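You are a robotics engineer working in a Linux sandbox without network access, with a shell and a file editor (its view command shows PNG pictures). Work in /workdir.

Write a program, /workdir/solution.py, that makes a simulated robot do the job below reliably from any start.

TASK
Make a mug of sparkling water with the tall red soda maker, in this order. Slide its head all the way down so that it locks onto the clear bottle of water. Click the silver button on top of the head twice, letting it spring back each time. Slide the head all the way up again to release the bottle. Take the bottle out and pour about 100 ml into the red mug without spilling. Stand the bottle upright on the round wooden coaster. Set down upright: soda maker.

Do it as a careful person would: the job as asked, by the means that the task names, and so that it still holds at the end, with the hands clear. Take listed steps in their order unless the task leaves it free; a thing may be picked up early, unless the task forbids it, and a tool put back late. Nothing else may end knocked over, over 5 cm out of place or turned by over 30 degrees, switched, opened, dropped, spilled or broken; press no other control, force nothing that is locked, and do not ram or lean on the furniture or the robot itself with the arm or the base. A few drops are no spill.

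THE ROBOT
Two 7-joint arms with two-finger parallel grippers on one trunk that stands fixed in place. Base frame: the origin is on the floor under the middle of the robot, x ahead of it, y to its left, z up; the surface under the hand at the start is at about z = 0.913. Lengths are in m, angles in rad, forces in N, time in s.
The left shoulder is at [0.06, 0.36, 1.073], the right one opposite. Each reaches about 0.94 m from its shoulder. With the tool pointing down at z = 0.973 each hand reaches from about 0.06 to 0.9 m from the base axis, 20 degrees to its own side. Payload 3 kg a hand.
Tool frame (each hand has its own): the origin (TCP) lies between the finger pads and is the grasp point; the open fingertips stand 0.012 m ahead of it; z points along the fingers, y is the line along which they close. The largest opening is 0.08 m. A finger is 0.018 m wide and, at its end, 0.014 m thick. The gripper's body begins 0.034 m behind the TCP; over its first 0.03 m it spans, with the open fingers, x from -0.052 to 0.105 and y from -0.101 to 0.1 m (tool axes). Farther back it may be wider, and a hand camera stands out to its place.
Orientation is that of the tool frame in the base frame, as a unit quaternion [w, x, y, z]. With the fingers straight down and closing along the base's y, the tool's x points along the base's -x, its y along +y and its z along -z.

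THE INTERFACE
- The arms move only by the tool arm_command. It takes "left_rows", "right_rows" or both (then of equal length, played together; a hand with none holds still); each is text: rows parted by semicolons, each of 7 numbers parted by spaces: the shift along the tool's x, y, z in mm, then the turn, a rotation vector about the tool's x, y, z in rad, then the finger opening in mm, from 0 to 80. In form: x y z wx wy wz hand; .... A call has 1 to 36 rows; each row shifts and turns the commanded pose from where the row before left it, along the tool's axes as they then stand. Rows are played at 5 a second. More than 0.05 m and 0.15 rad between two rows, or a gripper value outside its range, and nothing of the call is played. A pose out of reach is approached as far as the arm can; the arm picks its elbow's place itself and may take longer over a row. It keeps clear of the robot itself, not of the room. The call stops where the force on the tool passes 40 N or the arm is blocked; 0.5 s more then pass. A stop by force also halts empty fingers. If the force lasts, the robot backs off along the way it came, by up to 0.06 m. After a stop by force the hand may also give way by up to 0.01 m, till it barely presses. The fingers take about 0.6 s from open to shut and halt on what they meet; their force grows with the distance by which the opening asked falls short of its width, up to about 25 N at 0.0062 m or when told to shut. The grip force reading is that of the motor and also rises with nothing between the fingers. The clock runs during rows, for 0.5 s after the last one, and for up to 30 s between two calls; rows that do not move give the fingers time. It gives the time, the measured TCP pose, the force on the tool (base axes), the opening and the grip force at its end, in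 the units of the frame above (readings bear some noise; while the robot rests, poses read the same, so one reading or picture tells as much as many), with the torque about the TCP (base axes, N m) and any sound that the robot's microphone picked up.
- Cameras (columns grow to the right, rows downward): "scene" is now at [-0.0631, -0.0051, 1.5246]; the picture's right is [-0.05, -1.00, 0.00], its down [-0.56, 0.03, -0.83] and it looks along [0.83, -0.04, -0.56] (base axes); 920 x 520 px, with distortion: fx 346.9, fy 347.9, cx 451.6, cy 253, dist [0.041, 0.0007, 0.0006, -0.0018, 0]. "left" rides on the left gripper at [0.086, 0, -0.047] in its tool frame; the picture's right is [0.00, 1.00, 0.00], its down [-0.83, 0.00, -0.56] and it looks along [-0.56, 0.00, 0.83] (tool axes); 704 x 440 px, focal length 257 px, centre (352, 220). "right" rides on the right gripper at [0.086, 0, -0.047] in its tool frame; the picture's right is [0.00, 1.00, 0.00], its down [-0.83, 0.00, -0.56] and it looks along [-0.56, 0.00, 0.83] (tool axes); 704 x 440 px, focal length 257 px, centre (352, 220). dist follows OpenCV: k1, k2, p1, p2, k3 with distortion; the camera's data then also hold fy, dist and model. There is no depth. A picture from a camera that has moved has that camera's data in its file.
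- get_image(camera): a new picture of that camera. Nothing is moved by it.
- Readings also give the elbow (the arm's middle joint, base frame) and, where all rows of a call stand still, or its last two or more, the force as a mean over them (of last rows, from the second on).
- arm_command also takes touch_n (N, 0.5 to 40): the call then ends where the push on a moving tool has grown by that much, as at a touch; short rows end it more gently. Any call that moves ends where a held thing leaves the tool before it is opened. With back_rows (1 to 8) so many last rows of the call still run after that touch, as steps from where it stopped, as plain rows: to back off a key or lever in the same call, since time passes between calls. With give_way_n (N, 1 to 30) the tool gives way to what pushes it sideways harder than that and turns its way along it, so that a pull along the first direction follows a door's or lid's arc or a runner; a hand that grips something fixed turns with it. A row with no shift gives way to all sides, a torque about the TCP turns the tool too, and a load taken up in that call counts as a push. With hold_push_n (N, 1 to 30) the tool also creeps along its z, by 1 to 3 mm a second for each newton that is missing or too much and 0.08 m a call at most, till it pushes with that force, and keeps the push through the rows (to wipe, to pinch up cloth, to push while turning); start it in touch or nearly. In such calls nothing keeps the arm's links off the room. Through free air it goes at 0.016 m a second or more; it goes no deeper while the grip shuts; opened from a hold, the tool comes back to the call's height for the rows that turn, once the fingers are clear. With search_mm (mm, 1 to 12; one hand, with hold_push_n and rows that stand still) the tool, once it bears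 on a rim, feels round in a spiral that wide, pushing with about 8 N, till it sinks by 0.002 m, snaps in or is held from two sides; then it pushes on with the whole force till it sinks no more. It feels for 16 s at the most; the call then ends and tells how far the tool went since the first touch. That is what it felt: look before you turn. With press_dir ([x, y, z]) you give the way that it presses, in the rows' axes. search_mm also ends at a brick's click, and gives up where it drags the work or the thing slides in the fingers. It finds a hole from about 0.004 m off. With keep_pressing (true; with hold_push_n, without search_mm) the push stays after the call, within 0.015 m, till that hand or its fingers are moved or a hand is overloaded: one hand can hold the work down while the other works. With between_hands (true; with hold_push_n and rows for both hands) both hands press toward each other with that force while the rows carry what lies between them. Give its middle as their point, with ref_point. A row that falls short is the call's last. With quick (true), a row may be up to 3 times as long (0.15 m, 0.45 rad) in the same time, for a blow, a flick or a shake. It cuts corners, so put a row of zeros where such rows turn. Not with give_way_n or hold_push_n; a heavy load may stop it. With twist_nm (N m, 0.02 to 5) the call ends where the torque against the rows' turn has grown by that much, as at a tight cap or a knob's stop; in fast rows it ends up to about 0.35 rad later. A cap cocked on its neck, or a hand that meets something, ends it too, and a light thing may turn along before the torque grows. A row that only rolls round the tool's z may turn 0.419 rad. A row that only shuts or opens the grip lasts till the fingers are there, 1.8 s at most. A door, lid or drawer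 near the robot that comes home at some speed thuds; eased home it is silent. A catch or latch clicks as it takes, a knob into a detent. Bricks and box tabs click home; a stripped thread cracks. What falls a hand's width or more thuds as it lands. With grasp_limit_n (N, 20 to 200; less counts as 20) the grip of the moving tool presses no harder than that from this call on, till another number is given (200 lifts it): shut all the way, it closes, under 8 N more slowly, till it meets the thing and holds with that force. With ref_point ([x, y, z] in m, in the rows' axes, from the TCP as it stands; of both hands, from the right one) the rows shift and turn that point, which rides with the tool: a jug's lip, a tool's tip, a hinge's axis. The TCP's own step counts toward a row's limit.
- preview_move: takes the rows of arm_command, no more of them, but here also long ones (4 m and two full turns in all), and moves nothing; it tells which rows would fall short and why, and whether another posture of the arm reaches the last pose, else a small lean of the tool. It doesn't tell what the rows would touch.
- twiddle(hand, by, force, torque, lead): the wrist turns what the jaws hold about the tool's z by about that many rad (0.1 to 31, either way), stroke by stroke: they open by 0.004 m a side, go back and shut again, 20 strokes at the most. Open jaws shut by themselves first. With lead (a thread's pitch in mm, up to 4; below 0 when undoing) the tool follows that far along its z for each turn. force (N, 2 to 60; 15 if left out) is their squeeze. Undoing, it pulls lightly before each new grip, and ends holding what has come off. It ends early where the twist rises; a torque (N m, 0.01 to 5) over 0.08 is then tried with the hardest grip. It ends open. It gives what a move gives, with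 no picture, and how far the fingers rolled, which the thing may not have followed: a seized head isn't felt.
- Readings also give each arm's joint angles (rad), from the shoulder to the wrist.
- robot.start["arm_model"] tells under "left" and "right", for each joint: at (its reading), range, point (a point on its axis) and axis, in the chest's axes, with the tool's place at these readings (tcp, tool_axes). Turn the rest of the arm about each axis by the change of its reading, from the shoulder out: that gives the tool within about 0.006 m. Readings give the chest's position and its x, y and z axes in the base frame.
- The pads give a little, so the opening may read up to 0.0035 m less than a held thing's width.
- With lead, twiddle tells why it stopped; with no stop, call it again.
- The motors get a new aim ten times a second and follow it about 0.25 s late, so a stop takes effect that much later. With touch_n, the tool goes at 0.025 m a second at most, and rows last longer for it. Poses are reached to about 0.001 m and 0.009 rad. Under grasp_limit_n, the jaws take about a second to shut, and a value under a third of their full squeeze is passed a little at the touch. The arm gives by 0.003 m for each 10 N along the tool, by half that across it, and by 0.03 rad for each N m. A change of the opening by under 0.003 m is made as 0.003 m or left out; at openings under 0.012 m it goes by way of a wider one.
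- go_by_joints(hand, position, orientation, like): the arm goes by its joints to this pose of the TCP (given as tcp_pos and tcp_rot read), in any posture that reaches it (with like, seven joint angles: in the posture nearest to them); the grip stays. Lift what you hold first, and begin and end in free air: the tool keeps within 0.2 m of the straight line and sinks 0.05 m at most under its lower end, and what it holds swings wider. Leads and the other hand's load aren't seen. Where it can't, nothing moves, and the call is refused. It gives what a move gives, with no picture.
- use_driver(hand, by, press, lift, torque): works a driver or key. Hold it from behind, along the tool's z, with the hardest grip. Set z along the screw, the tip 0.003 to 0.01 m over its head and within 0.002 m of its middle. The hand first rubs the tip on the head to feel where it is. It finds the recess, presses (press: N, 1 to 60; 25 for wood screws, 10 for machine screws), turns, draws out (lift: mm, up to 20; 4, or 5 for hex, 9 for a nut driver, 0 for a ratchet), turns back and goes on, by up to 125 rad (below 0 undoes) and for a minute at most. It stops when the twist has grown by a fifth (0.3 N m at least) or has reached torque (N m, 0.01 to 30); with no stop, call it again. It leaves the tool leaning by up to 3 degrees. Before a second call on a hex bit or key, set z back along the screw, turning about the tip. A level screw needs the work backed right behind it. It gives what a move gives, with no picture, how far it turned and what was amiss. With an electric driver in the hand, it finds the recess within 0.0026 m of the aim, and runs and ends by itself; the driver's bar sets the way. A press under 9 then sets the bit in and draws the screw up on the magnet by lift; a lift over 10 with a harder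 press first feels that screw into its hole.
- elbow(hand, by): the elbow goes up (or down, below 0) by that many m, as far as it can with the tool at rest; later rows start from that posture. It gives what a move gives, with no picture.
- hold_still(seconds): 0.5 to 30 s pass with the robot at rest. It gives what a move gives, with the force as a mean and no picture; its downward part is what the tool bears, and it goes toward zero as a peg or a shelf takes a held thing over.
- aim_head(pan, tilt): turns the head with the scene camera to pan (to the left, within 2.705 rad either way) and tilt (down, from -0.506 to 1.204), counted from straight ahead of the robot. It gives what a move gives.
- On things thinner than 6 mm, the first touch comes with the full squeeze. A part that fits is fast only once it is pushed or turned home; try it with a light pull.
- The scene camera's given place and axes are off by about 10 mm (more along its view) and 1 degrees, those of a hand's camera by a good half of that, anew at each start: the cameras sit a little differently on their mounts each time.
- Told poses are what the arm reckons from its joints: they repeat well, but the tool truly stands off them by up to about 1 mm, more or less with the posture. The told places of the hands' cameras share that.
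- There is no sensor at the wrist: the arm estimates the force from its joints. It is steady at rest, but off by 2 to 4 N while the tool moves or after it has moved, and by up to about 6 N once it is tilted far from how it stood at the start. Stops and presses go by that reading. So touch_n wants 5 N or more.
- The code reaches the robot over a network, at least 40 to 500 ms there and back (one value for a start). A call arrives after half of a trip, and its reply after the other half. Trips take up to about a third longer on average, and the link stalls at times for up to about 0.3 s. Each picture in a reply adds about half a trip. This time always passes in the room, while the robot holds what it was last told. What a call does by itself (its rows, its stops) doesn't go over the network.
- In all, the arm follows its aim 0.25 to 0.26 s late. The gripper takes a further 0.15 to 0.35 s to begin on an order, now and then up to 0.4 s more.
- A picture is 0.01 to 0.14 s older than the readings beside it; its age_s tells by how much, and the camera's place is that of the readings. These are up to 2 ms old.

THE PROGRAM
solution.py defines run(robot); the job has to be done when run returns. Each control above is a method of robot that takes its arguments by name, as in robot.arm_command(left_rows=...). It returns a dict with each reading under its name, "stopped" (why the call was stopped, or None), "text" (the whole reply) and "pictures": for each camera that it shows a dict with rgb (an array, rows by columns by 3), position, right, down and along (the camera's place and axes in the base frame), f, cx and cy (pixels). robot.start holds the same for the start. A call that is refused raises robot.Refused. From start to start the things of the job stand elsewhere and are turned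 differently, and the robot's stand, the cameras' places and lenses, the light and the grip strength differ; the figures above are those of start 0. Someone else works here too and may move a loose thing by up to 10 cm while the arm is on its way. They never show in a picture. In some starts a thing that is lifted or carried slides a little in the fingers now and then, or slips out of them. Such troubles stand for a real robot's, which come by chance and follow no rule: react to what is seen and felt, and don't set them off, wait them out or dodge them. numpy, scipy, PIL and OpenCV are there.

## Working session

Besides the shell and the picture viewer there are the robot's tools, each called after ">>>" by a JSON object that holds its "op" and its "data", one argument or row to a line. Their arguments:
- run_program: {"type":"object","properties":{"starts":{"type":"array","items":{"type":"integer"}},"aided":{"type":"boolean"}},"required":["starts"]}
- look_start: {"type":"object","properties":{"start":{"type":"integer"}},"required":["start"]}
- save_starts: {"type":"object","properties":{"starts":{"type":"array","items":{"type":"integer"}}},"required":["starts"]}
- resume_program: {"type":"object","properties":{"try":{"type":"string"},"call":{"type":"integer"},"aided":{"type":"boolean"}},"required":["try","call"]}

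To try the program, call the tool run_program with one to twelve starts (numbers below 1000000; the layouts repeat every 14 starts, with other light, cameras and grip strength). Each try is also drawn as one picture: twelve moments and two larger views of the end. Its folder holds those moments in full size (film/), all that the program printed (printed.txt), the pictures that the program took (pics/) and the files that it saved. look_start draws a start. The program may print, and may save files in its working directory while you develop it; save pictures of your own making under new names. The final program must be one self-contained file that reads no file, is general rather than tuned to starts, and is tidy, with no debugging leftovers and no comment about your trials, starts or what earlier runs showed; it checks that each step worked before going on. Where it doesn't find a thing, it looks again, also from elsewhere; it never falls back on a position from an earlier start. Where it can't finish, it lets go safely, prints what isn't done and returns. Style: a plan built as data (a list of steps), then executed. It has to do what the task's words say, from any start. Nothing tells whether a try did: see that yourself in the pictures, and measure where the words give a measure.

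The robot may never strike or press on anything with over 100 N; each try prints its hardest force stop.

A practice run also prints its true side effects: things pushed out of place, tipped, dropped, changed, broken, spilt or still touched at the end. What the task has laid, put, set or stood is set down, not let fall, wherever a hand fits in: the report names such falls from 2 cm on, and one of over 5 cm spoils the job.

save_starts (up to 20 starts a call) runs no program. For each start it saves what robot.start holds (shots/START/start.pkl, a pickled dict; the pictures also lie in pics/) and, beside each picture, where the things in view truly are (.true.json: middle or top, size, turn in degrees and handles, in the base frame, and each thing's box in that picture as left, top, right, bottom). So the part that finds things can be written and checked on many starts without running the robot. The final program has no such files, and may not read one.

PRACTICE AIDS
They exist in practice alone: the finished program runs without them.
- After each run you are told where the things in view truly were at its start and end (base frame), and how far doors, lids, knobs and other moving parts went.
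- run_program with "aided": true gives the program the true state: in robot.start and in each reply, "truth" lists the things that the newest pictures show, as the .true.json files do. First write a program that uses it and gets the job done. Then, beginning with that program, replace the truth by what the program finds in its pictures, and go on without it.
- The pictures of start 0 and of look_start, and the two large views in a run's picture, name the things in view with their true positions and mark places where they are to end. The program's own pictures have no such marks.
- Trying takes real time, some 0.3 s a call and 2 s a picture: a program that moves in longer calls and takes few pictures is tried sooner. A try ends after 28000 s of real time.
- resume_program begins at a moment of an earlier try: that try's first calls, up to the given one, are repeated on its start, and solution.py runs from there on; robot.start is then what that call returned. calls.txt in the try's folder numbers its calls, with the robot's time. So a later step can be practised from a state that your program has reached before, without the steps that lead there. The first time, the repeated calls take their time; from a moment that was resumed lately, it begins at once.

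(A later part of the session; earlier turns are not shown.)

>>> {"op": "run_program", "data": {
  "starts": [0,1,2,3,4,5,6,8,9,10,11,12],
  "aided": true
}}

```text
start 0: the program ran to its end; ended at 52 s after 19 calls; force stops 0; side effects: none; picture: runs/009_start0/film.png
truly, at the start (base frame, m): soda maker head middle [0.786, -0.17, 1.266], slid to 0.0 (shut 0.0, open 0.083); soda maker button middle [0.78, -0.17, 1.297], slid to -0.0 (shut 0.0, open 0.004); soda maker bottle middle [0.78, -0.17, 1.043], turned -90.0 degrees; mug middle [0.342, -0.189, 0.961], turned -87.0 degrees; coaster middle [0.415, 0.179, 0.916], turned -32.0 degrees; batter jug middle [0.54, 0.444, 0.973], turned -120.0 degrees; waffle iron lid middle [0.768, 0.36, 0.995], turned to -0.0 degrees (shut 0.0, open 100.0); waffle iron switch middle [0.634, 0.339, 0.935], turned to 0.0 degrees (shut 0.0, open 38.0); citrus press lever middle [0.822, 0.06, 1.316], turned to -75.0 degrees (shut -75.0, open 0.0); lemon half middle [0.54, 0.25, 0.931], turned -90.0 degrees; water filter tap middle [0.774, 0.63, 1.094], turned to -0.0 degrees (shut 0.0, open 38.0); waffle iron middle [0.771, 0.36, 0.945], turned -90.0 degrees; water glass middle [0.57, 0.6, 0.963], turned -90.0 degrees; orange half middle [0.56, 0.16, 0.931], turned -90.0 degrees; filter tank middle [0.883, 0.63, 1.158], turned -90.0 degrees
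truly, at the end (base frame, m): soda maker head middle [0.786, -0.17, 1.266], slid to 0.0001 (shut 0.0, open 0.083); soda maker button middle [0.78, -0.17, 1.297], slid to -0.0 (shut 0.0, open 0.004); soda maker bottle middle [0.431, 0.177, 1.029], turned -30.0 degrees; mug middle [0.342, -0.189, 0.961], turned -87.0 degrees; coaster middle [0.414, 0.179, 0.916], turned -32.0 degrees; orange half middle [0.56, 0.16, 0.931], turned -90.0 degrees; orange half middle [0.55, 0.07, 0.931], turned -90.0 degrees; lemon half middle [0.54, 0.25, 0.931], turned -90.0 degrees; press glass middle [0.56, -0.04, 0.956], turned -90.0 degrees; waffle iron switch middle [0.634, 0.339, 0.935], turned to 0.0 degrees (shut 0.0, open 38.0); batter jug middle [0.54, 0.444, 0.973], turned -120.0 degrees
truly, parts that move: soda maker head slides from 0 (shut) to 83 (open) mm: 0 at the start, 0 to 0.1 on the way, 0.1 at the end; soda maker button slides from 0 (shut) to 4 (open) mm: -0 at the start, -0 to -0 on the way, -0 at the end; waffle iron lid turns from 0 (shut) to 100 (open) degrees: -0 at the start, -0 to -0 on the way, -0 at the end; waffle iron switch turns from 0 (shut) to 38 (open) degrees: 0 at the start, 0 to 0 on the way, 0 at the end; citrus press lever turns from -75 (shut) to 0 (open) degrees: -75 at the start, -75 to -75 on the way, -75 at the end; water filter tap turns from 0 (shut) to 38 (open) degrees: -0 at the start, -0 to -0 on the way, -0 at the end; coffee mill crank turns from 0 (shut) to 360 (open) degrees: -0 at the start, -0 to -0 on the way, -0 at the end
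cgrip 11.7 [-99.  -0.   3.] 0 0.0511 24.6 []
clift 13.1 [-99.  -1.   3.] 0 0.0511 24.7 []
cout 15.8 [-100.    0.    3.] 0 0.0504 23.6 []
cup 17.7 [-100.   -0.    3.] 0 0.0506 23.4 []
cmug 20.6 [-101.   -0.    3.] 0 0.0495 25.2 []
c45 23.7 [-105.    0.    3.] 45 0.0495 24.9 []
c70 26.6 [-109.    8.    7.] 65 0.0501 25.0 []
chold 35.5 [-109.    8.    8.] 65 0.0501 25.0 []
c45 37.8 [-108.    7.    8.] 41 0.0501 25.2 []
c0 40.9 [-108.    7.    8.] 5 0.0501 25.1 []
ccoa 44.0 [-109.    7.    8.] 5 0.0499 25.0 []
clow 45.7 [-108.    7.    8.] 5 0.0499 24.7 []
cdown 47.6 [-107.    3.    6.] 4 0.0497 25.2 []

start 1: the program ran to its end; ended at 45 s after 19 calls; force stops 0; side effects: none; picture: runs/009_start1/film.png
truly, at the start (base frame, m): soda maker head middle [0.786, -0.07, 1.266], slid to 0.0 (shut 0.0, open 0.083); soda maker button middle [0.78, -0.07, 1.297], slid to -0.0 (shut 0.0, open 0.004); soda maker bottle middle [0.78, -0.07, 1.043], turned -90.0 degrees; mug middle [0.295, -0.211, 0.961], turned -58.0 degrees; coaster middle [0.412, 0.222, 0.916], turned 157.0 degrees
truly, at the end (base frame, m): soda maker head middle [0.786, -0.07, 1.266], slid to 0.0001 (shut 0.0, open 0.083); soda maker button middle [0.78, -0.07, 1.297], slid to -0.0 (shut 0.0, open 0.004); soda maker bottle middle [0.415, 0.223, 1.029], turned -28.0 degrees; mug middle [0.295, -0.211, 0.961], turned -58.0 degrees; coaster middle [0.412, 0.222, 0.916], turned 157.0 degrees; orange half middle [0.55, 0.17, 0.931], turned -90.0 degrees; press glass middle [0.56, 0.06, 0.956], turned -90.0 degrees; orange half middle [0.56, 0.26, 0.931], turned -90.0 degrees; lemon half middle [0.54, 0.35, 0.931], turned -90.0 degrees; waffle iron switch middle [0.634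, 0.439, 0.935], turned to 0.0 degrees (shut 0.0, open 38.0); water pitcher middle [0.564, -0.187, 0.998], turned -110.0 degrees; batter jug middle [0.541, 0.543, 0.973], turned -120.0 degrees
truly, parts that move: soda maker head slides from 0 (shut) to 83 (open) mm: 0 at the start, 0 to 0.1 on the way, 0.1 at the end; soda maker button slides from 0 (shut) to 4 (open) mm: -0 at the start, -0 to -0 on the way, -0 at the end; citrus press lever turns from -75 (shut) to 0 (open) degrees: -75 at the start, -75 to -75 on the way, -75 at the end; coffee mill crank turns from 0 (shut) to 360 (open) degrees: -0 at the start, -0 to -0 on the way, -0 at the end; waffle iron switch turns from 0 (shut) to 38 (open) degrees: 0 at the start, 0 to 0 on the way, 0 at the end; waffle iron lid turns from 0 (shut) to 100 (open) degrees: -0 at the start, -0 to -0 on the way, -0 at the end
cgrip 9.7 [-99.   0.   3.] 0 0.0513 25.3 []
clift 10.7 [-98.   0.   3.] 0 0.0513 25.1 []
cout 13.0 [-99.   1.   3.] 0 0.0513 24.5 []
cup 14.6 [-98.   1.   3.] 0 0.0513 24.8 []
cmug 17.4 [-99.   1.   3.] 0 0.0513 24.9 []
c45 20.0 [-99.  -0.   3.] 44 0.0509 24.4 []
c70 22.6 [-99.  -0.   2.] 69 0.0513 25.1 []
chold 31.1 [-99.  -0.   3.] 69 0.0513 25.0 []
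c45 32.9 [-99.   1.   4.] 45 0.0513 24.4 []
c0 35.6 [-99.   1.   4.] 0 0.0513 25.4 []
ccoa 38.8 [-100.    1.    3.] 0 0.0513 25.2 []
clow 40.3 [-100.    0.    3.] 0 0.0513 25.2 []
cdown 41.9 [-100.    1.    3.] 0 0.0513 24.5 []

start 2: the program ran to its end; ended at 49 s after 19 calls; force stops 0; side effects: pitcher was pushed out of place; picture: runs/009_start2/film.png
truly, at the start (base frame, m): soda maker head middle [0.786, 0.03, 1.266], slid to 0.0 (shut 0.0, open 0.083); soda maker button middle [0.78, 0.03, 1.297], slid to -0.0 (shut 0.0, open 0.004); soda maker bottle middle [0.78, 0.03, 1.043], turned -90.0 degrees; mug middle [0.246, -0.196, 0.961], turned -107.0 degrees; coaster middle [0.433, 0.327, 0.916], turned -115.0 degrees
truly, at the end (base frame, m): soda maker head middle [0.786, 0.03, 1.266], slid to 0.0001 (shut 0.0, open 0.083); soda maker button middle [0.78, 0.03, 1.297], slid to -0.0 (shut 0.0, open 0.004); soda maker bottle middle [0.42, 0.334, 1.029], turned -14.0 degrees; mug middle [0.246, -0.196, 0.961], turned -107.0 degrees; coaster middle [0.433, 0.327, 0.916], turned -115.0 degrees; orange half middle [0.55, 0.27, 0.931], turned -90.0 degrees; press glass middle [0.56, 0.16, 0.956], turned -90.0 degrees; orange half middle [0.56, 0.36, 0.931], turned -90.0 degrees; lemon half middle [0.54, 0.45, 0.931], turned -90.0 degrees; water pitcher middle [0.548, -0.105, 0.998], turned -71.0 degrees; citrus press middle [0.79, 0.26, 1.039], turned -90.0 degrees; batter jug middle [0.54, 0.644, 0.973], turned -120.0 degrees
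truly, parts that move: soda maker head slides from 0 (shut) to 83 (open) mm: 0 at the start, 0 to 0.1 on the way, 0.1 at the end; soda maker button slides from 0 (shut) to 4 (open) mm: -0 at the start, -0 to -0 on the way, -0 at the end; citrus press lever turns from -75 (shut) to 0 (open) degrees: -75 at the start, -75 to -75 on the way, -75 at the end; coffee mill crank turns from 0 (shut) to 360 (open) degrees: -0 at the start, -0 to -0 on the way, -0 at the end; waffle iron switch turns from 0 (shut) to 38 (open) degrees: 0 at the start, 0 to 0 on the way, 0 at the end; waffle iron lid turns from 0 (shut) to 100 (open) degrees: -0 at the start, -0 to -0 on the way, -0 at the end
cgrip 10.5 [-99.  -0.   3.] 0 0.0517 38.0 []
clift 11.6 [-99.  -0.   2.] 0 0.0517 38.2 []
cout 14.1 [-100.   -1.    3.] 0 0.0513 37.1 []
cup 15.8 [-101.    0.    3.] 0 0.0513 37.6 []
cmug 19.3 [-101.   -1.    2.] 0 0.0513 37.2 []
c45 22.0 [-101.    0.    2.] 45 0.0513 37.0 []
c70 24.7 [-101.    0.    2.] 70 0.0513 36.9 []
chold 33.5 [-101.    1.    3.] 70 0.0513 36.8 []
c45 35.8 [-101.   -0.    3.] 45 0.0513 37.4 []
c0 38.5 [-101.    0.    3.] 1 0.0513 37.1 []
ccoa 42.6 [-105.    1.    3.] 0 0.0513 36.9 []
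clow 44.1 [-105.    0.    4.] 0 0.0513 37.3 []
cdown 45.8 [-105.    1.    3.] 0 0.0513 37.0 []

start 3: the program ran to its end; ended at 49 s after 19 calls; force stops 0; side effects: none; picture: runs/009_start3/film.png
truly, at the start (base frame, m): soda maker head middle [0.786, 0.23, 1.266], slid to 0.0 (shut 0.0, open 0.083); soda maker button middle [0.78, 0.23, 1.297], slid to -0.0 (shut 0.0, open 0.004); soda maker bottle middle [0.78, 0.23, 1.043], turned -90.0 degrees; mug middle [0.392, 0.078, 0.961], turned 169.0 degrees; coaster middle [0.431, 0.328, 0.916], turned 172.0 degrees; mug middle [0.529, -0.393, 0.961], turned -130.0 degrees; coffee bean jar middle [0.62, -0.26, 0.973], turned -90.0 degrees; sponge middle [0.67, -0.4, 0.929]; coffee mill crank middle [0.81, -0.148, 1.038], turned to -0.0 degrees (shut 0.0, open 360.0); ground coffee glass middle [0.76, -0.23, 0.951], turned -90.0 degrees; teaspoon middle [0.558, -0.17, 0.918], turned -82.0 degrees; coffee mill hopper middle [0.81, -0.02, 1.171], turned -90.0 degrees
truly, at the end (base frame, m): soda maker head middle [0.786, 0.23, 1.266], slid to 0.0001 (shut 0.0, open 0.083); soda maker button middle [0.78, 0.23, 1.297], slid to -0.0 (shut 0.0, open 0.004); soda maker bottle middle [0.444, 0.363, 1.029], turned -36.0 degrees; mug middle [0.392, 0.078, 0.961], turned 169.0 degrees; coaster middle [0.431, 0.328, 0.916], turned 172.0 degrees; press glass middle [0.56, 0.36, 0.956], turned -90.0 degrees; water pitcher middle [0.564, 0.113, 0.998], turned -110.0 degrees; orange half middle [0.55, 0.47, 0.931], turned -90.0 degrees; mug middle [0.529, -0.393, 0.961], turned -130.0 degrees; coffee bean jar middle [0.62, -0.26, 0.973], turned -90.0 degrees; orange half middle [0.56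, 0.56, 0.931], turned -90.0 degrees; sponge middle [0.67, -0.4, 0.929]; grounds cup middle [0.57, -0.05, 0.938], turned -90.0 degrees; coffee mill crank middle [0.81, -0.148, 1.038], turned to -0.0 degrees (shut 0.0, open 360.0); ground coffee glass middle [0.76, -0.23, 0.951], turned -90.0 degrees; teaspoon middle [0.558, -0.17, 0.918], turned -82.0 degrees
truly, parts that move: soda maker head slides from 0 (shut) to 83 (open) mm: 0 at the start, 0 to 0.1 on the way, 0.1 at the end; soda maker button slides from 0 (shut) to 4 (open) mm: -0 at the start, -0 to -0 on the way, -0 at the end; coffee mill crank turns from 0 (shut) to 360 (open) degrees: -0 at the start, -0 to -0 on the way, -0 at the end; citrus press lever turns from -75 (shut) to 0 (open) degrees: -75 at the start, -75 to -75 on the way, -75 at the end
cgrip 11.1 [-99.  -1.   3.] 0 0.0506 34.4 []
clift 12.3 [-99.  -0.   3.] 0 0.0506 33.8 []
cout 14.8 [-99.  -1.   2.] 0 0.0506 33.8 []
cup 16.6 [-99.  -1.   3.] 0 0.0506 34.0 []
cmug 19.9 [-99.  -1.   2.] 0 0.0506 33.8 []
c45 22.8 [-99.   1.   2.] 45 0.0506 34.1 []
c70 25.6 [-98.   3.  27.] 65 0.0499 32.2 []
chold 34.4 [-98.   3.  27.] 65 0.0499 32.5 []
c45 36.4 [-97.   2.  27.] 43 0.0499 32.7 []
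c0 39.2 [-99.   0.  20.] 11 0.0496 31.3 []
ccoa 41.6 [-99.  -0.  19.] 10 0.0496 31.1 []
clow 43.2 [-99.  -1.  19.] 10 0.0496 30.9 []
cdown 45.0 [-99.  -0.  18.] 10 0.0494 30.9 []

start 4: the program ran to its end; ended at 46 s after 19 calls; force stops 0; side effects: pitcher tipped; spilled 723 ml or g; pitcher was pushed out of place; something was spilt; picture: runs/009_start4/film.png
truly, at the start (base frame, m): soda maker head middle [0.836, -0.02, 1.266], slid to 0.0 (shut 0.0, open 0.083); soda maker button middle [0.83, -0.02, 1.297], slid to -0.0 (shut 0.0, open 0.004); soda maker bottle middle [0.83, -0.02, 1.043], turned -90.0 degrees; mug middle [0.34, -0.337, 0.961], turned -67.0 degrees; coaster middle [0.363, 0.103, 0.916], turned -95.0 degrees
truly, at the end (base frame, m): soda maker head middle [0.836, -0.02, 1.266], slid to 0.0001 (shut 0.0, open 0.083); soda maker button middle [0.83, -0.02, 1.297], slid to -0.0 (shut 0.0, open 0.004); soda maker bottle middle [0.353, 0.097, 1.029], turned -43.0 degrees; mug middle [0.34, -0.337, 0.961], turned -67.0 degrees; coaster middle [0.364, 0.103, 0.916], turned -95.0 degrees; press glass middle [0.61, 0.11, 0.956], turned -90.0 degrees; orange half middle [0.6, 0.22, 0.931], turned -90.0 degrees; orange half middle [0.61, 0.31, 0.931], turned -90.0 degrees
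truly, parts that move: soda maker head slides from 0 (shut) to 83 (open) mm: 0 at the start, 0 to 0.1 on the way, 0.1 at the end; soda maker button slides from 0 (shut) to 4 (open) mm: -0 at the start, -0 to -0 on the way, -0 at the end; citrus press lever turns from -75 (shut) to 0 (open) degrees: -75 at the start, -75 to -75 on the way, -75 at the end; coffee mill crank turns from 0 (shut) to 360 (open) degrees: -0 at the start, -0 to -0 on the way, -0 at the end
cgrip 10.2 [-98.  -0.   3.] 0 0.0519 26.8 []
clift 11.1 [-98.   0.   3.] 0 0.0519 26.9 []
cout 13.5 [-99.   0.   3.] 0 0.0519 27.5 []
cup 15.1 [-99.   0.   3.] 0 0.0519 26.9 []
cmug 18.6 [-101.    1.   -5.] 5 0.0495 27.2 []
c45 21.2 [-101.    1.   -5.] 45 0.0495 26.2 []
c70 23.8 [-101.    1.   -5.] 71 0.0495 26.9 []
chold 32.4 [-101.    0.   -5.] 71 0.0495 26.4 []
c45 34.1 [-101.    1.   -5.] 46 0.0495 26.8 []
c0 36.9 [-101.    0.   -5.] 5 0.0495 26.6 []
ccoa 40.1 [-101.    1.   -5.] 5 0.0495 26.8 []
clow 41.5 [-101.    1.   -5.] 5 0.0495 26.7 []
cdown 43.0 [-101.    0.   -5.] 4 0.0495 27.0 []

start 5: the program ran to its end; ended at 46 s after 19 calls; force stops 0; side effects: none; picture: runs/009_start5/film.png
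truly, at the start (base frame, m): soda maker head middle [0.786, -0.07, 1.266], slid to 0.0 (shut 0.0, open 0.083); soda maker button middle [0.78, -0.07, 1.297], slid to -0.0 (shut 0.0, open 0.004); soda maker bottle middle [0.78, -0.07, 1.043], turned -90.0 degrees; mug middle [0.303, -0.231, 0.961], turned 175.0 degrees; coaster middle [0.254, -0.019, 0.916], turned -155.0 degrees; citrus press lever middle [0.822, 0.16, 1.316], turned to -75.0 degrees (shut -75.0, open 0.0); waffle iron lid middle [0.768, 0.46, 0.995], turned to -0.0 degrees (shut 0.0, open 100.0); lemon half middle [0.54, 0.35, 0.931], turned -90.0 degrees; waffle iron switch middle [0.634, 0.439, 0.935], turned to 0.0 degrees (shut 0.0, open 38.0); batter jug middle [0.54, 0.544, 0.973], turned -120.0 degrees; orange half middle [0.56, 0.26, 0.931], turned -90.0 degrees; orange half middle [0.55, 0.17, 0.931], turned -90.0 degrees; waffle iron middle [0.771, 0.46, 0.945], turned -90.0 degrees
truly, at the end (base frame, m): soda maker head middle [0.786, -0.07, 1.266], slid to 0.0001 (shut 0.0, open 0.083); soda maker button middle [0.78, -0.07, 1.297], slid to -0.0 (shut 0.0, open 0.004); soda maker bottle middle [0.258, -0.02, 1.029], turned -81.0 degrees; mug middle [0.303, -0.231, 0.961], turned 175.0 degrees; coaster middle [0.254, -0.019, 0.916], turned -155.0 degrees; press glass middle [0.56, 0.06, 0.956], turned -90.0 degrees; water pitcher middle [0.564, -0.187, 0.998], turned -110.0 degrees
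truly, parts that move: soda maker head slides from 0 (shut) to 83 (open) mm: 0 at the start, 0 to 0.1 on the way, 0.1 at the end; soda maker button slides from 0 (shut) to 4 (open) mm: -0 at the start, -0 to -0 on the way, -0 at the end; citrus press lever turns from -75 (shut) to 0 (open) degrees: -75 at the start, -75 to -75 on the way, -75 at the end; waffle iron lid turns from 0 (shut) to 100 (open) degrees: -0 at the start, -0 to -0 on the way, -0 at the end; waffle iron switch turns from 0 (shut) to 38 (open) degrees: 0 at the start, 0 to 0 on the way, 0 at the end; coffee mill crank turns from 0 (shut) to 360 (open) degrees: -0 at the start, -0 to -0 on the way, -0 at the end
cgrip 10.5 [-99.  -0.   3.] 0 0.0513 33.5 []
clift 11.6 [-99.  -0.   3.] 0 0.0513 32.6 []
cout 14.1 [-98.   0.   3.] 0 0.0511 32.7 []
cup 15.8 [-99.   0.   3.] 0 0.0511 32.9 []
cmug 18.8 [-99.   0.   3.] 0 0.0511 32.6 []
c45 21.5 [-99.   0.   4.] 45 0.0511 33.0 []
c70 24.2 [-99.   0.   3.] 70 0.0511 32.9 []
chold 32.9 [-99.   0.   3.] 70 0.0511 33.2 []
c45 34.9 [-99.   0.   3.] 45 0.0511 32.6 []
c0 37.8 [-98.  -0.   4.] 0 0.0511 32.5 []
ccoa 40.0 [-99.   0.   4.] 0 0.0511 32.7 []
clow 41.5 [-98.  -0.   3.] 0 0.0511 32.2 []
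cdown 43.3 [-99.   1.   4.] 0 0.0511 32.8 []

start 6: the program ran to its end; ended at 47 s after 19 calls; force stops 0; side effects: none; picture: runs/009_start6/film.png
truly, at the start (base frame, m): soda maker head middle [0.786, -0.17, 1.266], slid to 0.0 (shut 0.0, open 0.083); soda maker button middle [0.78, -0.17, 1.297], slid to -0.0 (shut 0.0, open 0.004); soda maker bottle middle [0.78, -0.17, 1.043], turned -90.0 degrees; mug middle [0.387, -0.292, 0.961], turned 166.0 degrees; coaster middle [0.382, 0.167, 0.916], turned 177.0 degrees; batter jug middle [0.541, 0.443, 0.973], turned -120.0 degrees; waffle iron lid middle [0.768, 0.36, 0.995], turned to -0.0 degrees (shut 0.0, open 100.0); waffle iron switch middle [0.634, 0.339, 0.935], turned to 0.0 degrees (shut 0.0, open 38.0); citrus press lever middle [0.822, 0.06, 1.316], turned to -75.0 degrees (shut -75.0, open 0.0); lemon half middle [0.54, 0.25, 0.931], turned -90.0 degrees; water filter tap middle [0.774, 0.63, 1.094], turned to -0.0 degrees (shut 0.0, open 38.0); waffle iron middle [0.772, 0.36, 0.945], turned -90.0 degrees; water glass middle [0.57, 0.6, 0.963], turned -90.0 degrees; orange half middle [0.56, 0.16, 0.931], turned -90.0 degrees; filter tank middle [0.883, 0.63, 1.158], turned -90.0 degrees
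truly, at the end (base frame, m): soda maker head middle [0.786, -0.17, 1.266], slid to 0.0001 (shut 0.0, open 0.083); soda maker button middle [0.78, -0.17, 1.297], slid to -0.0 (shut 0.0, open 0.004); soda maker bottle middle [0.371, 0.177, 1.029], turned -36.0 degrees; mug middle [0.387, -0.292, 0.961], turned 166.0 degrees; orange half middle [0.55, 0.07, 0.931], turned -90.0 degrees; orange half middle [0.56, 0.16, 0.931], turned -90.0 degrees; lemon half middle [0.54, 0.25, 0.931], turned -90.0 degrees; press glass middle [0.56, -0.04, 0.956], turned -90.0 degrees; waffle iron switch middle [0.634, 0.339, 0.935], turned to 0.0 degrees (shut 0.0, open 38.0); batter jug middle [0.541, 0.443, 0.973], turned -120.0 degrees
truly, parts that move: soda maker head slides from 0 (shut) to 83 (open) mm: 0 at the start, 0 to 0.1 on the way, 0.1 at the end; soda maker button slides from 0 (shut) to 4 (open) mm: -0 at the start, -0 to -0 on the way, -0 at the end; waffle iron lid turns from 0 (shut) to 100 (open) degrees: -0 at the start, -0 to -0 on the way, -0 at the end; waffle iron switch turns from 0 (shut) to 38 (open) degrees: 0 at the start, 0 to 0 on the way, 0 at the end; citrus press lever turns from -75 (shut) to 0 (open) degrees: -75 at the start, -75 to -75 on the way, -75 at the end; water filter tap turns from 0 (shut) to 38 (open) degrees: -0 at the start, -0 to -0 on the way, -0 at the end; coffee mill crank turns from 0 (shut) to 360 (open) degrees: -0 at the start, -0 to -0 on the way, -0 at the end
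cgrip 9.6 [-99.  -1.   3.] 0 0.0512 41.7 []
clift 10.7 [-105.   -0.    1.] 0 0.0506 39.2 []
cout 13.8 [-105.   -2.    3.] 1 0.0506 41.9 []
cup 16.2 [-105.   -0.    0.] 0 0.05 39.7 []
cmug 18.6 [-105.   -1.    0.] 0 0.05 39.5 []
c45 21.1 [-105.   -0.   -0.] 45 0.0502 39.8 []
c70 23.7 [-105.   -0.    1.] 70 0.0502 40.1 []
chold 32.2 [-105.    0.    0.] 70 0.0503 40.8 []
c45 34.1 [-105.   -0.    0.] 46 0.0503 40.1 []
c0 36.9 [-105.   -1.   -0.] 0 0.0503 40.7 []
ccoa 40.4 [-105.   -0.    1.] 0 0.0504 41.7 []
clow 41.7 [-105.   -0.    1.] 0 0.0504 40.9 []
cdown 43.3 [-105.   -1.    1.] 0 0.0504 40.9 []

start 8: the program ran to its end; ended at 54 s after 19 calls; force stops 0; side effects: none; picture: runs/009_start8/film.png
truly, at the start (base frame, m): soda maker head middle [0.786, 0.03, 1.266], slid to 0.0 (shut 0.0, open 0.083); soda maker button middle [0.78, 0.03, 1.297], slid to -0.0 (shut 0.0, open 0.004); soda maker bottle middle [0.78, 0.03, 1.043], turned -90.0 degrees; mug middle [0.261, -0.131, 0.961], turned -75.0 degrees; coaster middle [0.301, 0.347, 0.916], turned 151.0 degrees; coffee mill hopper middle [0.81, -0.22, 1.171], turned -90.0 degrees; coffee mill crank middle [0.81, -0.348, 1.038], turned to -0.0 degrees (shut 0.0, open 360.0); coffee bean jar middle [0.62, -0.46, 0.973], turned -90.0 degrees; grounds cup middle [0.57, -0.25, 0.938], turned -90.0 degrees; teaspoon middle [0.558, -0.37, 0.918], turned -82.0 degrees; ground coffee glass middle [0.76, -0.43, 0.951], turned -90.0 degrees; mug middle [0.529, -0.593, 0.961], turned -130.0 degrees; water pitcher middle [0.564, -0.087, 0.998], turned -110.0 degrees; coffee mill middle [0.83, -0.227, 1.029], turned -90.0 degrees
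truly, at the end (base frame, m): soda maker head middle [0.786, 0.03, 1.266], slid to 0.0001 (shut 0.0, open 0.083); soda maker button middle [0.78, 0.03, 1.297], slid to -0.0 (shut 0.0, open 0.004); soda maker bottle middle [0.299, 0.351, 1.029], turned 25.0 degrees; mug middle [0.261, -0.131, 0.961], turned -75.0 degrees; coaster middle [0.301, 0.347, 0.916], turned 151.0 degrees; orange half middle [0.55, 0.27, 0.931], turned -90.0 degrees; coffee mill hopper middle [0.81, -0.22, 1.171], turned -90.0 degrees; orange half middle [0.56, 0.36, 0.931], turned -90.0 degrees; press glass middle [0.56, 0.16, 0.956], turned -90.0 degrees; lemon half middle [0.54, 0.45, 0.931], turned -90.0 degrees; coffee mill crank middle [0.81, -0.348, 1.038], turned to -0.0 degrees (shut 0.0, open 360.0); coffee bean jar middle [0.62, -0.46, 0.973], turned -90.0 degrees; grounds cup middle [0.57, -0.25, 0.938], turned -90.0 degrees; teaspoon middle [0.558, -0.37, 0.918], turned -82.0 degrees; ground coffee glass middle [0.76, -0.43, 0.951], turned -90.0 degrees; mug middle [0.529, -0.593, 0.961], turned -130.0 degrees
truly, parts that move: soda maker head slides from 0 (shut) to 83 (open) mm: 0 at the start, 0 to 0.1 on the way, 0.1 at the end; soda maker button slides from 0 (shut) to 4 (open) mm: -0 at the start, -0 to -0 on the way, -0 at the end; coffee mill crank turns from 0 (shut) to 360 (open) degrees: -0 at the start, -0 to -0 on the way, -0 at the end; citrus press lever turns from -75 (shut) to 0 (open) degrees: -75 at the start, -75 to -75 on the way, -75 at the end
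cgrip 11.4 [-98.  -0.   3.] 0 0.0516 44.4 []
clift 12.8 [-98.   1.   3.] 0 0.0516 44.5 []
cout 15.5 [-99.   0.   3.] 0 0.0516 45.3 []
cup 17.4 [-98.   1.   3.] 0 0.0516 44.9 []
cmug 20.8 [-99.   0.   3.] 0 0.0516 45.1 []
c45 23.7 [-98.   0.   3.] 45 0.0516 45.6 []
c70 26.7 [-98.   0.   3.] 70 0.0516 44.6 []
chold 35.6 [-99.   1.   3.] 70 0.0516 45.0 []
c45 38.0 [-98.   0.   3.] 45 0.0516 44.7 []
c0 41.0 [-98.   0.   3.] 0 0.0516 44.5 []
ccoa 46.3 [-99.  -0.   3.] 0 0.0516 45.0 []
clow 48.1 [-99.  -0.   3.] 0 0.0516 45.3 []
cdown 50.0 [-99.  -0.   3.] 0 0.0516 45.4 []

start 9: the program ran to its end; ended at 46 s after 19 calls; force stops 0; side effects: none; picture: runs/009_start9/film.png
truly, at the start (base frame, m): soda maker head middle [0.786, -0.17, 1.266], slid to 0.0 (shut 0.0, open 0.083); soda maker button middle [0.78, -0.17, 1.297], slid to -0.0 (shut 0.0, open 0.004); soda maker bottle middle [0.78, -0.17, 1.043], turned -90.0 degrees; mug middle [0.423, -0.115, 0.961], turned 158.0 degrees; coaster middle [0.283, 0.101, 0.916], turned 97.0 degrees; batter jug middle [0.541, 0.443, 0.973], turned -120.0 degrees; waffle iron lid middle [0.768, 0.36, 0.995], turned to -0.0 degrees (shut 0.0, open 100.0); waffle iron switch middle [0.634, 0.339, 0.935], turned to 0.0 degrees (shut 0.0, open 38.0); citrus press lever middle [0.822, 0.06, 1.316], turned to -75.0 degrees (shut -75.0, open 0.0); lemon half middle [0.54, 0.25, 0.931], turned -90.0 degrees; water filter tap middle [0.774, 0.63, 1.094], turned to -0.0 degrees (shut 0.0, open 38.0); waffle iron middle [0.772, 0.36, 0.945], turned -90.0 degrees; water glass middle [0.57, 0.6, 0.963], turned -90.0 degrees; orange half middle [0.56, 0.16, 0.931], turned -90.0 degrees; filter tank middle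 [0.883, 0.63, 1.158], turned -90.0 degrees
truly, at the end (base frame, m): soda maker head middle [0.786, -0.17, 1.266], slid to 0.0001 (shut 0.0, open 0.083); soda maker button middle [0.78, -0.17, 1.297], slid to -0.0 (shut 0.0, open 0.004); soda maker bottle middle [0.285, 0.102, 1.029], turned -45.0 degrees; mug middle [0.423, -0.115, 0.961], turned 158.0 degrees; coaster middle [0.283, 0.101, 0.916], turned 97.0 degrees; orange half middle [0.55, 0.07, 0.931], turned -90.0 degrees; press glass middle [0.56, -0.04, 0.956], turned -90.0 degrees; orange half middle [0.56, 0.16, 0.931], turned -90.0 degrees; lemon half middle [0.54, 0.25, 0.931], turned -90.0 degrees
truly, parts that move: soda maker head slides from 0 (shut) to 83 (open) mm: 0 at the start, 0 to 0.1 on the way, 0.1 at the end; soda maker button slides from 0 (shut) to 4 (open) mm: -0 at the start, -0 to -0 on the way, -0 at the end; waffle iron lid turns from 0 (shut) to 100 (open) degrees: -0 at the start, -0 to -0 on the way, -0 at the end; waffle iron switch turns from 0 (shut) to 38 (open) degrees: 0 at the start, 0 to 0 on the way, 0 at the end; citrus press lever turns from -75 (shut) to 0 (open) degrees: -75 at the start, -75 to -75 on the way, -75 at the end; water filter tap turns from 0 (shut) to 38 (open) degrees: -0 at the start, -0 to -0 on the way, -0 at the end; coffee mill crank turns from 0 (shut) to 360 (open) degrees: -0 at the start, -0 to -0 on the way, -0 at the end
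cgrip 10.5 [-99.   1.   3.] 0 0.0511 41.8 []
clift 11.6 [-99.   0.   3.] 0 0.0511 41.9 []
cout 14.1 [-98.   0.   3.] 0 0.0511 42.2 []
cup 16.0 [-99.   0.   3.] 0 0.0511 42.5 []
cmug 18.8 [-98.  -0.   3.] 0 0.0511 41.3 []
c45 21.8 [-98.   1.   3.] 45 0.0511 41.5 []
c70 24.5 [-98.   0.   3.] 69 0.0511 41.8 []
chold 33.2 [-98.   1.   3.] 70 0.0511 42.3 []
c45 35.1 [-98.   2.   3.] 45 0.0511 42.1 []
c0 37.8 [-99.  -0.   3.] 0 0.0511 41.9 []
ccoa 40.1 [-99.  -0.   3.] 0 0.0511 41.1 []
clow 41.6 [-99.   0.   3.] 0 0.0511 41.2 []
cdown 43.3 [-99.  -1.   3.] 0 0.0511 41.6 []

start 10: the program ran to its end; ended at 52 s after 19 calls; force stops 0; side effects: pitcher was pushed out of place; picture: runs/009_start10/film.png
truly, at the start (base frame, m): soda maker head middle [0.836, -0.02, 1.266], slid to 0.0 (shut 0.0, open 0.083); soda maker button middle [0.83, -0.02, 1.297], slid to -0.0 (shut 0.0, open 0.004); soda maker bottle middle [0.83, -0.02, 1.043], turned -90.0 degrees; mug middle [0.316, -0.279, 0.961], turned -77.0 degrees; coaster middle [0.398, 0.217, 0.916], turned -148.0 degrees; citrus press lever middle [0.872, 0.21, 1.316], turned to -75.0 degrees (shut -75.0, open 0.0); lemon half middle [0.59, 0.4, 0.931], turned -90.0 degrees; orange half middle [0.61, 0.31, 0.931], turned -90.0 degrees; orange half middle [0.6, 0.22, 0.931], turned -90.0 degrees; waffle iron switch middle [0.684, 0.489, 0.935], turned to 0.0 degrees (shut 0.0, open 38.0); batter jug middle [0.591, 0.593, 0.973], turned -120.0 degrees; waffle iron lid middle [0.818, 0.51, 0.995], turned to -0.0 degrees (shut 0.0, open 100.0); press glass middle [0.61, 0.11, 0.956], turned -90.0 degrees
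truly, at the end (base frame, m): soda maker head middle [0.836, -0.02, 1.266], slid to 0.0001 (shut 0.0, open 0.083); soda maker button middle [0.83, -0.02, 1.297], slid to -0.0 (shut 0.0, open 0.004); soda maker bottle middle [0.414, 0.24, 1.029], turned -53.0 degrees; mug middle [0.316, -0.279, 0.961], turned -77.0 degrees; coaster middle [0.398, 0.217, 0.916], turned -147.0 degrees; press glass middle [0.61, 0.11, 0.956], turned -90.0 degrees; orange half middle [0.6, 0.22, 0.931], turned -90.0 degrees; orange half middle [0.61, 0.31, 0.931], turned -90.0 degrees; lemon half middle [0.59, 0.4, 0.931], turned -90.0 degrees; water pitcher middle [0.596, -0.163, 0.998], turned -63.0 degrees
truly, parts that move: soda maker head slides from 0 (shut) to 83 (open) mm: 0 at the start, 0 to 0.1 on the way, 0.1 at the end; soda maker button slides from 0 (shut) to 4 (open) mm: -0 at the start, -0 to -0 on the way, -0 at the end; citrus press lever turns from -75 (shut) to 0 (open) degrees: -75 at the start, -75 to -75 on the way, -75 at the end; waffle iron switch turns from 0 (shut) to 38 (open) degrees: 0 at the start, 0 to 0 on the way, 0 at the end; waffle iron lid turns from 0 (shut) to 100 (open) degrees: -0 at the start, -0 to -0 on the way, -0 at the end; coffee mill crank turns from 0 (shut) to 360 (open) degrees: -0 at the start, -0 to -0 on the way, -0 at the end
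cgrip 11.1 [-99.   0.   3.] 0 0.0518 29.3 []
clift 12.3 [-99.  -0.   3.] 0 0.0518 29.1 []
cout 14.9 [-98.  -0.   3.] 0 0.0518 29.1 []
cup 16.8 [-99.  -0.   3.] 0 0.0518 28.2 []
cmug 20.4 [-99.   1.  -5.] 5 0.0516 28.9 []
c45 23.2 [-99.   0.  -4.] 45 0.0516 28.7 []
c70 26.2 [-85.   5.  56.] 62 0.052 29.8 []
chold 35.0 [-60.   7.  86.] 63 0.0508 26.6 []
c45 37.0 [-94.   1.  48.] 47 0.0502 25.0 []
c0 40.0 [-104.   -1.   23.] 10 0.0494 27.7 []
ccoa 44.1 [-107.   -0.   17.] 7 0.0494 29.3 []
clow 45.7 [-106.   -1.   17.] 7 0.0494 28.3 []
cdown 47.5 [-106.   -1.   16.] 7 0.0494 28.5 []

start 11: the program ran to its end; ended at 45 s after 19 calls; force stops 0; side effects: none; picture: runs/009_start11/film.png
truly, at the start (base frame, m): soda maker head middle [0.786, -0.17, 1.266], slid to 0.0 (shut 0.0, open 0.083); soda maker button middle [0.78, -0.17, 1.297], slid to -0.0 (shut 0.0, open 0.004); soda maker bottle middle [0.78, -0.17, 1.043], turned -90.0 degrees; mug middle [0.302, -0.307, 0.961], turned -159.0 degrees; coaster middle [0.405, 0.044, 0.916], turned -162.0 degrees; batter jug middle [0.541, 0.443, 0.973], turned -120.0 degrees; waffle iron lid middle [0.768, 0.36, 0.995], turned to -0.0 degrees (shut 0.0, open 100.0); waffle iron switch middle [0.634, 0.339, 0.935], turned to 0.0 degrees (shut 0.0, open 38.0); citrus press lever middle [0.822, 0.06, 1.316], turned to -75.0 degrees (shut -75.0, open 0.0); lemon half middle [0.54, 0.25, 0.931], turned -90.0 degrees; water filter tap middle [0.774, 0.63, 1.094], turned to -0.0 degrees (shut 0.0, open 38.0); waffle iron middle [0.772, 0.36, 0.945], turned -90.0 degrees; water glass middle [0.57, 0.6, 0.963], turned -90.0 degrees; orange half middle [0.56, 0.16, 0.931], turned -90.0 degrees;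 filter tank middle [0.883, 0.63, 1.158], turned -90.0 degrees
truly, at the end (base frame, m): soda maker head middle [0.786, -0.17, 1.266], slid to 0.0001 (shut 0.0, open 0.083); soda maker button middle [0.78, -0.17, 1.297], slid to -0.0 (shut 0.0, open 0.004); soda maker bottle middle [0.407, 0.044, 1.029], turned -69.0 degrees; mug middle [0.302, -0.307, 0.961], turned -159.0 degrees; coaster middle [0.405, 0.044, 0.916], turned -162.0 degrees; orange half middle [0.55, 0.07, 0.931], turned -90.0 degrees; press glass middle [0.56, -0.04, 0.956], turned -90.0 degrees; orange half middle [0.56, 0.16, 0.931], turned -90.0 degrees; lemon half middle [0.54, 0.25, 0.931], turned -90.0 degrees; water pitcher middle [0.564, -0.287, 0.998], turned -110.0 degrees
truly, parts that move: soda maker head slides from 0 (shut) to 83 (open) mm: 0 at the start, 0 to 0.1 on the way, 0.1 at the end; soda maker button slides from 0 (shut) to 4 (open) mm: -0 at the start, -0 to -0 on the way, -0 at the end; waffle iron lid turns from 0 (shut) to 100 (open) degrees: -0 at the start, -0 to -0 on the way, -0 at the end; waffle iron switch turns from 0 (shut) to 38 (open) degrees: 0 at the start, 0 to 0 on the way, 0 at the end; citrus press lever turns from -75 (shut) to 0 (open) degrees: -75 at the start, -75 to -75 on the way, -75 at the end; water filter tap turns from 0 (shut) to 38 (open) degrees: -0 at the start, -0 to -0 on the way, -0 at the end; coffee mill crank turns from 0 (shut) to 360 (open) degrees: -0 at the start, -0 to -0 on the way, -0 at the end
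cgrip 10.2 [-99.  -1.   3.] 0 0.0511 40.8 []
clift 11.2 [-99.  -0.   3.] 0 0.0511 40.9 []
cout 13.7 [-99.   0.   3.] 0 0.0511 40.7 []
cup 15.4 [-99.   0.   2.] 0 0.0511 40.6 []
cmug 18.1 [-99.  -0.   3.] 0 0.0511 41.2 []
c45 20.7 [-99.   0.   2.] 45 0.0507 41.1 []
c70 23.3 [-99.   1.   3.] 70 0.0507 40.8 []
chold 31.9 [-99.   1.   3.] 70 0.0507 39.9 []
c45 33.8 [-99.   0.   2.] 45 0.0507 40.6 []
c0 36.5 [-99.   0.   2.] 0 0.0507 41.0 []
ccoa 39.1 [-99.   0.   3.] 0 0.0507 40.6 []
clow 40.5 [-99.   0.   3.] 0 0.0507 40.7 []
cdown 42.2 [-99.  -0.   3.] 0 0.0507 40.4 []

start 12: the program ran to its end; ended at 47 s after 19 calls; force stops 0; side effects: none; picture: runs/009_start12/film.png
truly, at the start (base frame, m): soda maker head middle [0.786, -0.17, 1.266], slid to 0.0 (shut 0.0, open 0.083); soda maker button middle [0.78, -0.17, 1.297], slid to -0.0 (shut 0.0, open 0.004); soda maker bottle middle [0.78, -0.17, 1.043], turned -90.0 degrees; mug middle [0.418, -0.091, 0.961], turned 0.0 degrees; coaster middle [0.368, 0.04, 0.916], turned 3.0 degrees; batter jug middle [0.541, 0.443, 0.973], turned -120.0 degrees; waffle iron lid middle [0.768, 0.36, 0.995], turned to -0.0 degrees (shut 0.0, open 100.0); waffle iron switch middle [0.634, 0.339, 0.935], turned to 0.0 degrees (shut 0.0, open 38.0); citrus press lever middle [0.822, 0.06, 1.316], turned to -75.0 degrees (shut -75.0, open 0.0); lemon half middle [0.54, 0.25, 0.931], turned -90.0 degrees; water filter tap middle [0.774, 0.63, 1.094], turned to -0.0 degrees (shut 0.0, open 38.0); waffle iron middle [0.772, 0.36, 0.945], turned -90.0 degrees; water glass middle [0.57, 0.6, 0.963], turned -90.0 degrees; orange half middle [0.56, 0.16, 0.931], turned -90.0 degrees; filter tank middle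 [0.883, 0.63, 1.158], turned -90.0 degrees
truly, at the end (base frame, m): soda maker head middle [0.786, -0.17, 1.266], slid to 0.0001 (shut 0.0, open 0.083); soda maker button middle [0.78, -0.17, 1.297], slid to -0.0 (shut 0.0, open 0.004); soda maker bottle middle [0.371, 0.04, 1.029], turned -60.0 degrees; mug middle [0.418, -0.091, 0.961], turned 0.0 degrees; coaster middle [0.368, 0.04, 0.916], turned 3.0 degrees; orange half middle [0.55, 0.07, 0.931], turned -90.0 degrees; press glass middle [0.56, -0.04, 0.956], turned -90.0 degrees; orange half middle [0.56, 0.16, 0.931], turned -90.0 degrees; lemon half middle [0.54, 0.25, 0.931], turned -90.0 degrees; water pitcher middle [0.564, -0.287, 0.998], turned -110.0 degrees
truly, parts that move: soda maker head slides from 0 (shut) to 83 (open) mm: 0 at the start, 0 to 0.1 on the way, 0.1 at the end; soda maker button slides from 0 (shut) to 4 (open) mm: -0 at the start, -0 to -0 on the way, -0 at the end; waffle iron lid turns from 0 (shut) to 100 (open) degrees: -0 at the start, -0 to -0 on the way, -0 at the end; waffle iron switch turns from 0 (shut) to 38 (open) degrees: 0 at the start, 0 to 0 on the way, 0 at the end; citrus press lever turns from -75 (shut) to 0 (open) degrees: -75 at the start, -75 to -75 on the way, -75 at the end; water filter tap turns from 0 (shut) to 38 (open) degrees: -0 at the start, -0 to -0 on the way, -0 at the end; coffee mill crank turns from 0 (shut) to 360 (open) degrees: -0 at the start, -0 to -0 on the way, -0 at the end
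cgrip 10.5 [-99.  -0.   3.] 0 0.051 28.1 []
clift 11.6 [-99.  -1.   3.] 0 0.051 28.1 []
cout 14.2 [-99.  -0.   3.] 0 0.051 28.0 []
cup 15.9 [-99.   0.   3.] 0 0.051 27.8 []
cmug 19.4 [-100.   -0.    3.] 0 0.0503 27.6 []
c45 22.1 [-101.   -1.    3.] 45 0.0503 28.3 []
c70 24.9 [-101.    0.    3.] 69 0.0503 27.4 []
chold 33.8 [-101.    0.    2.] 70 0.0502 27.8 []
c45 35.8 [-100.    0.    3.] 45 0.0502 28.0 []
c0 38.5 [-100.    0.    3.] 0 0.0502 27.8 []
ccoa 40.8 [-104.    0.    3.] 0 0.0495 28.4 []
clow 42.5 [-103.   -0.    3.] 0 0.0495 28.0 []
cdown 44.2 [-103.    0.    3.] 0 0.0495 27.8 []
```

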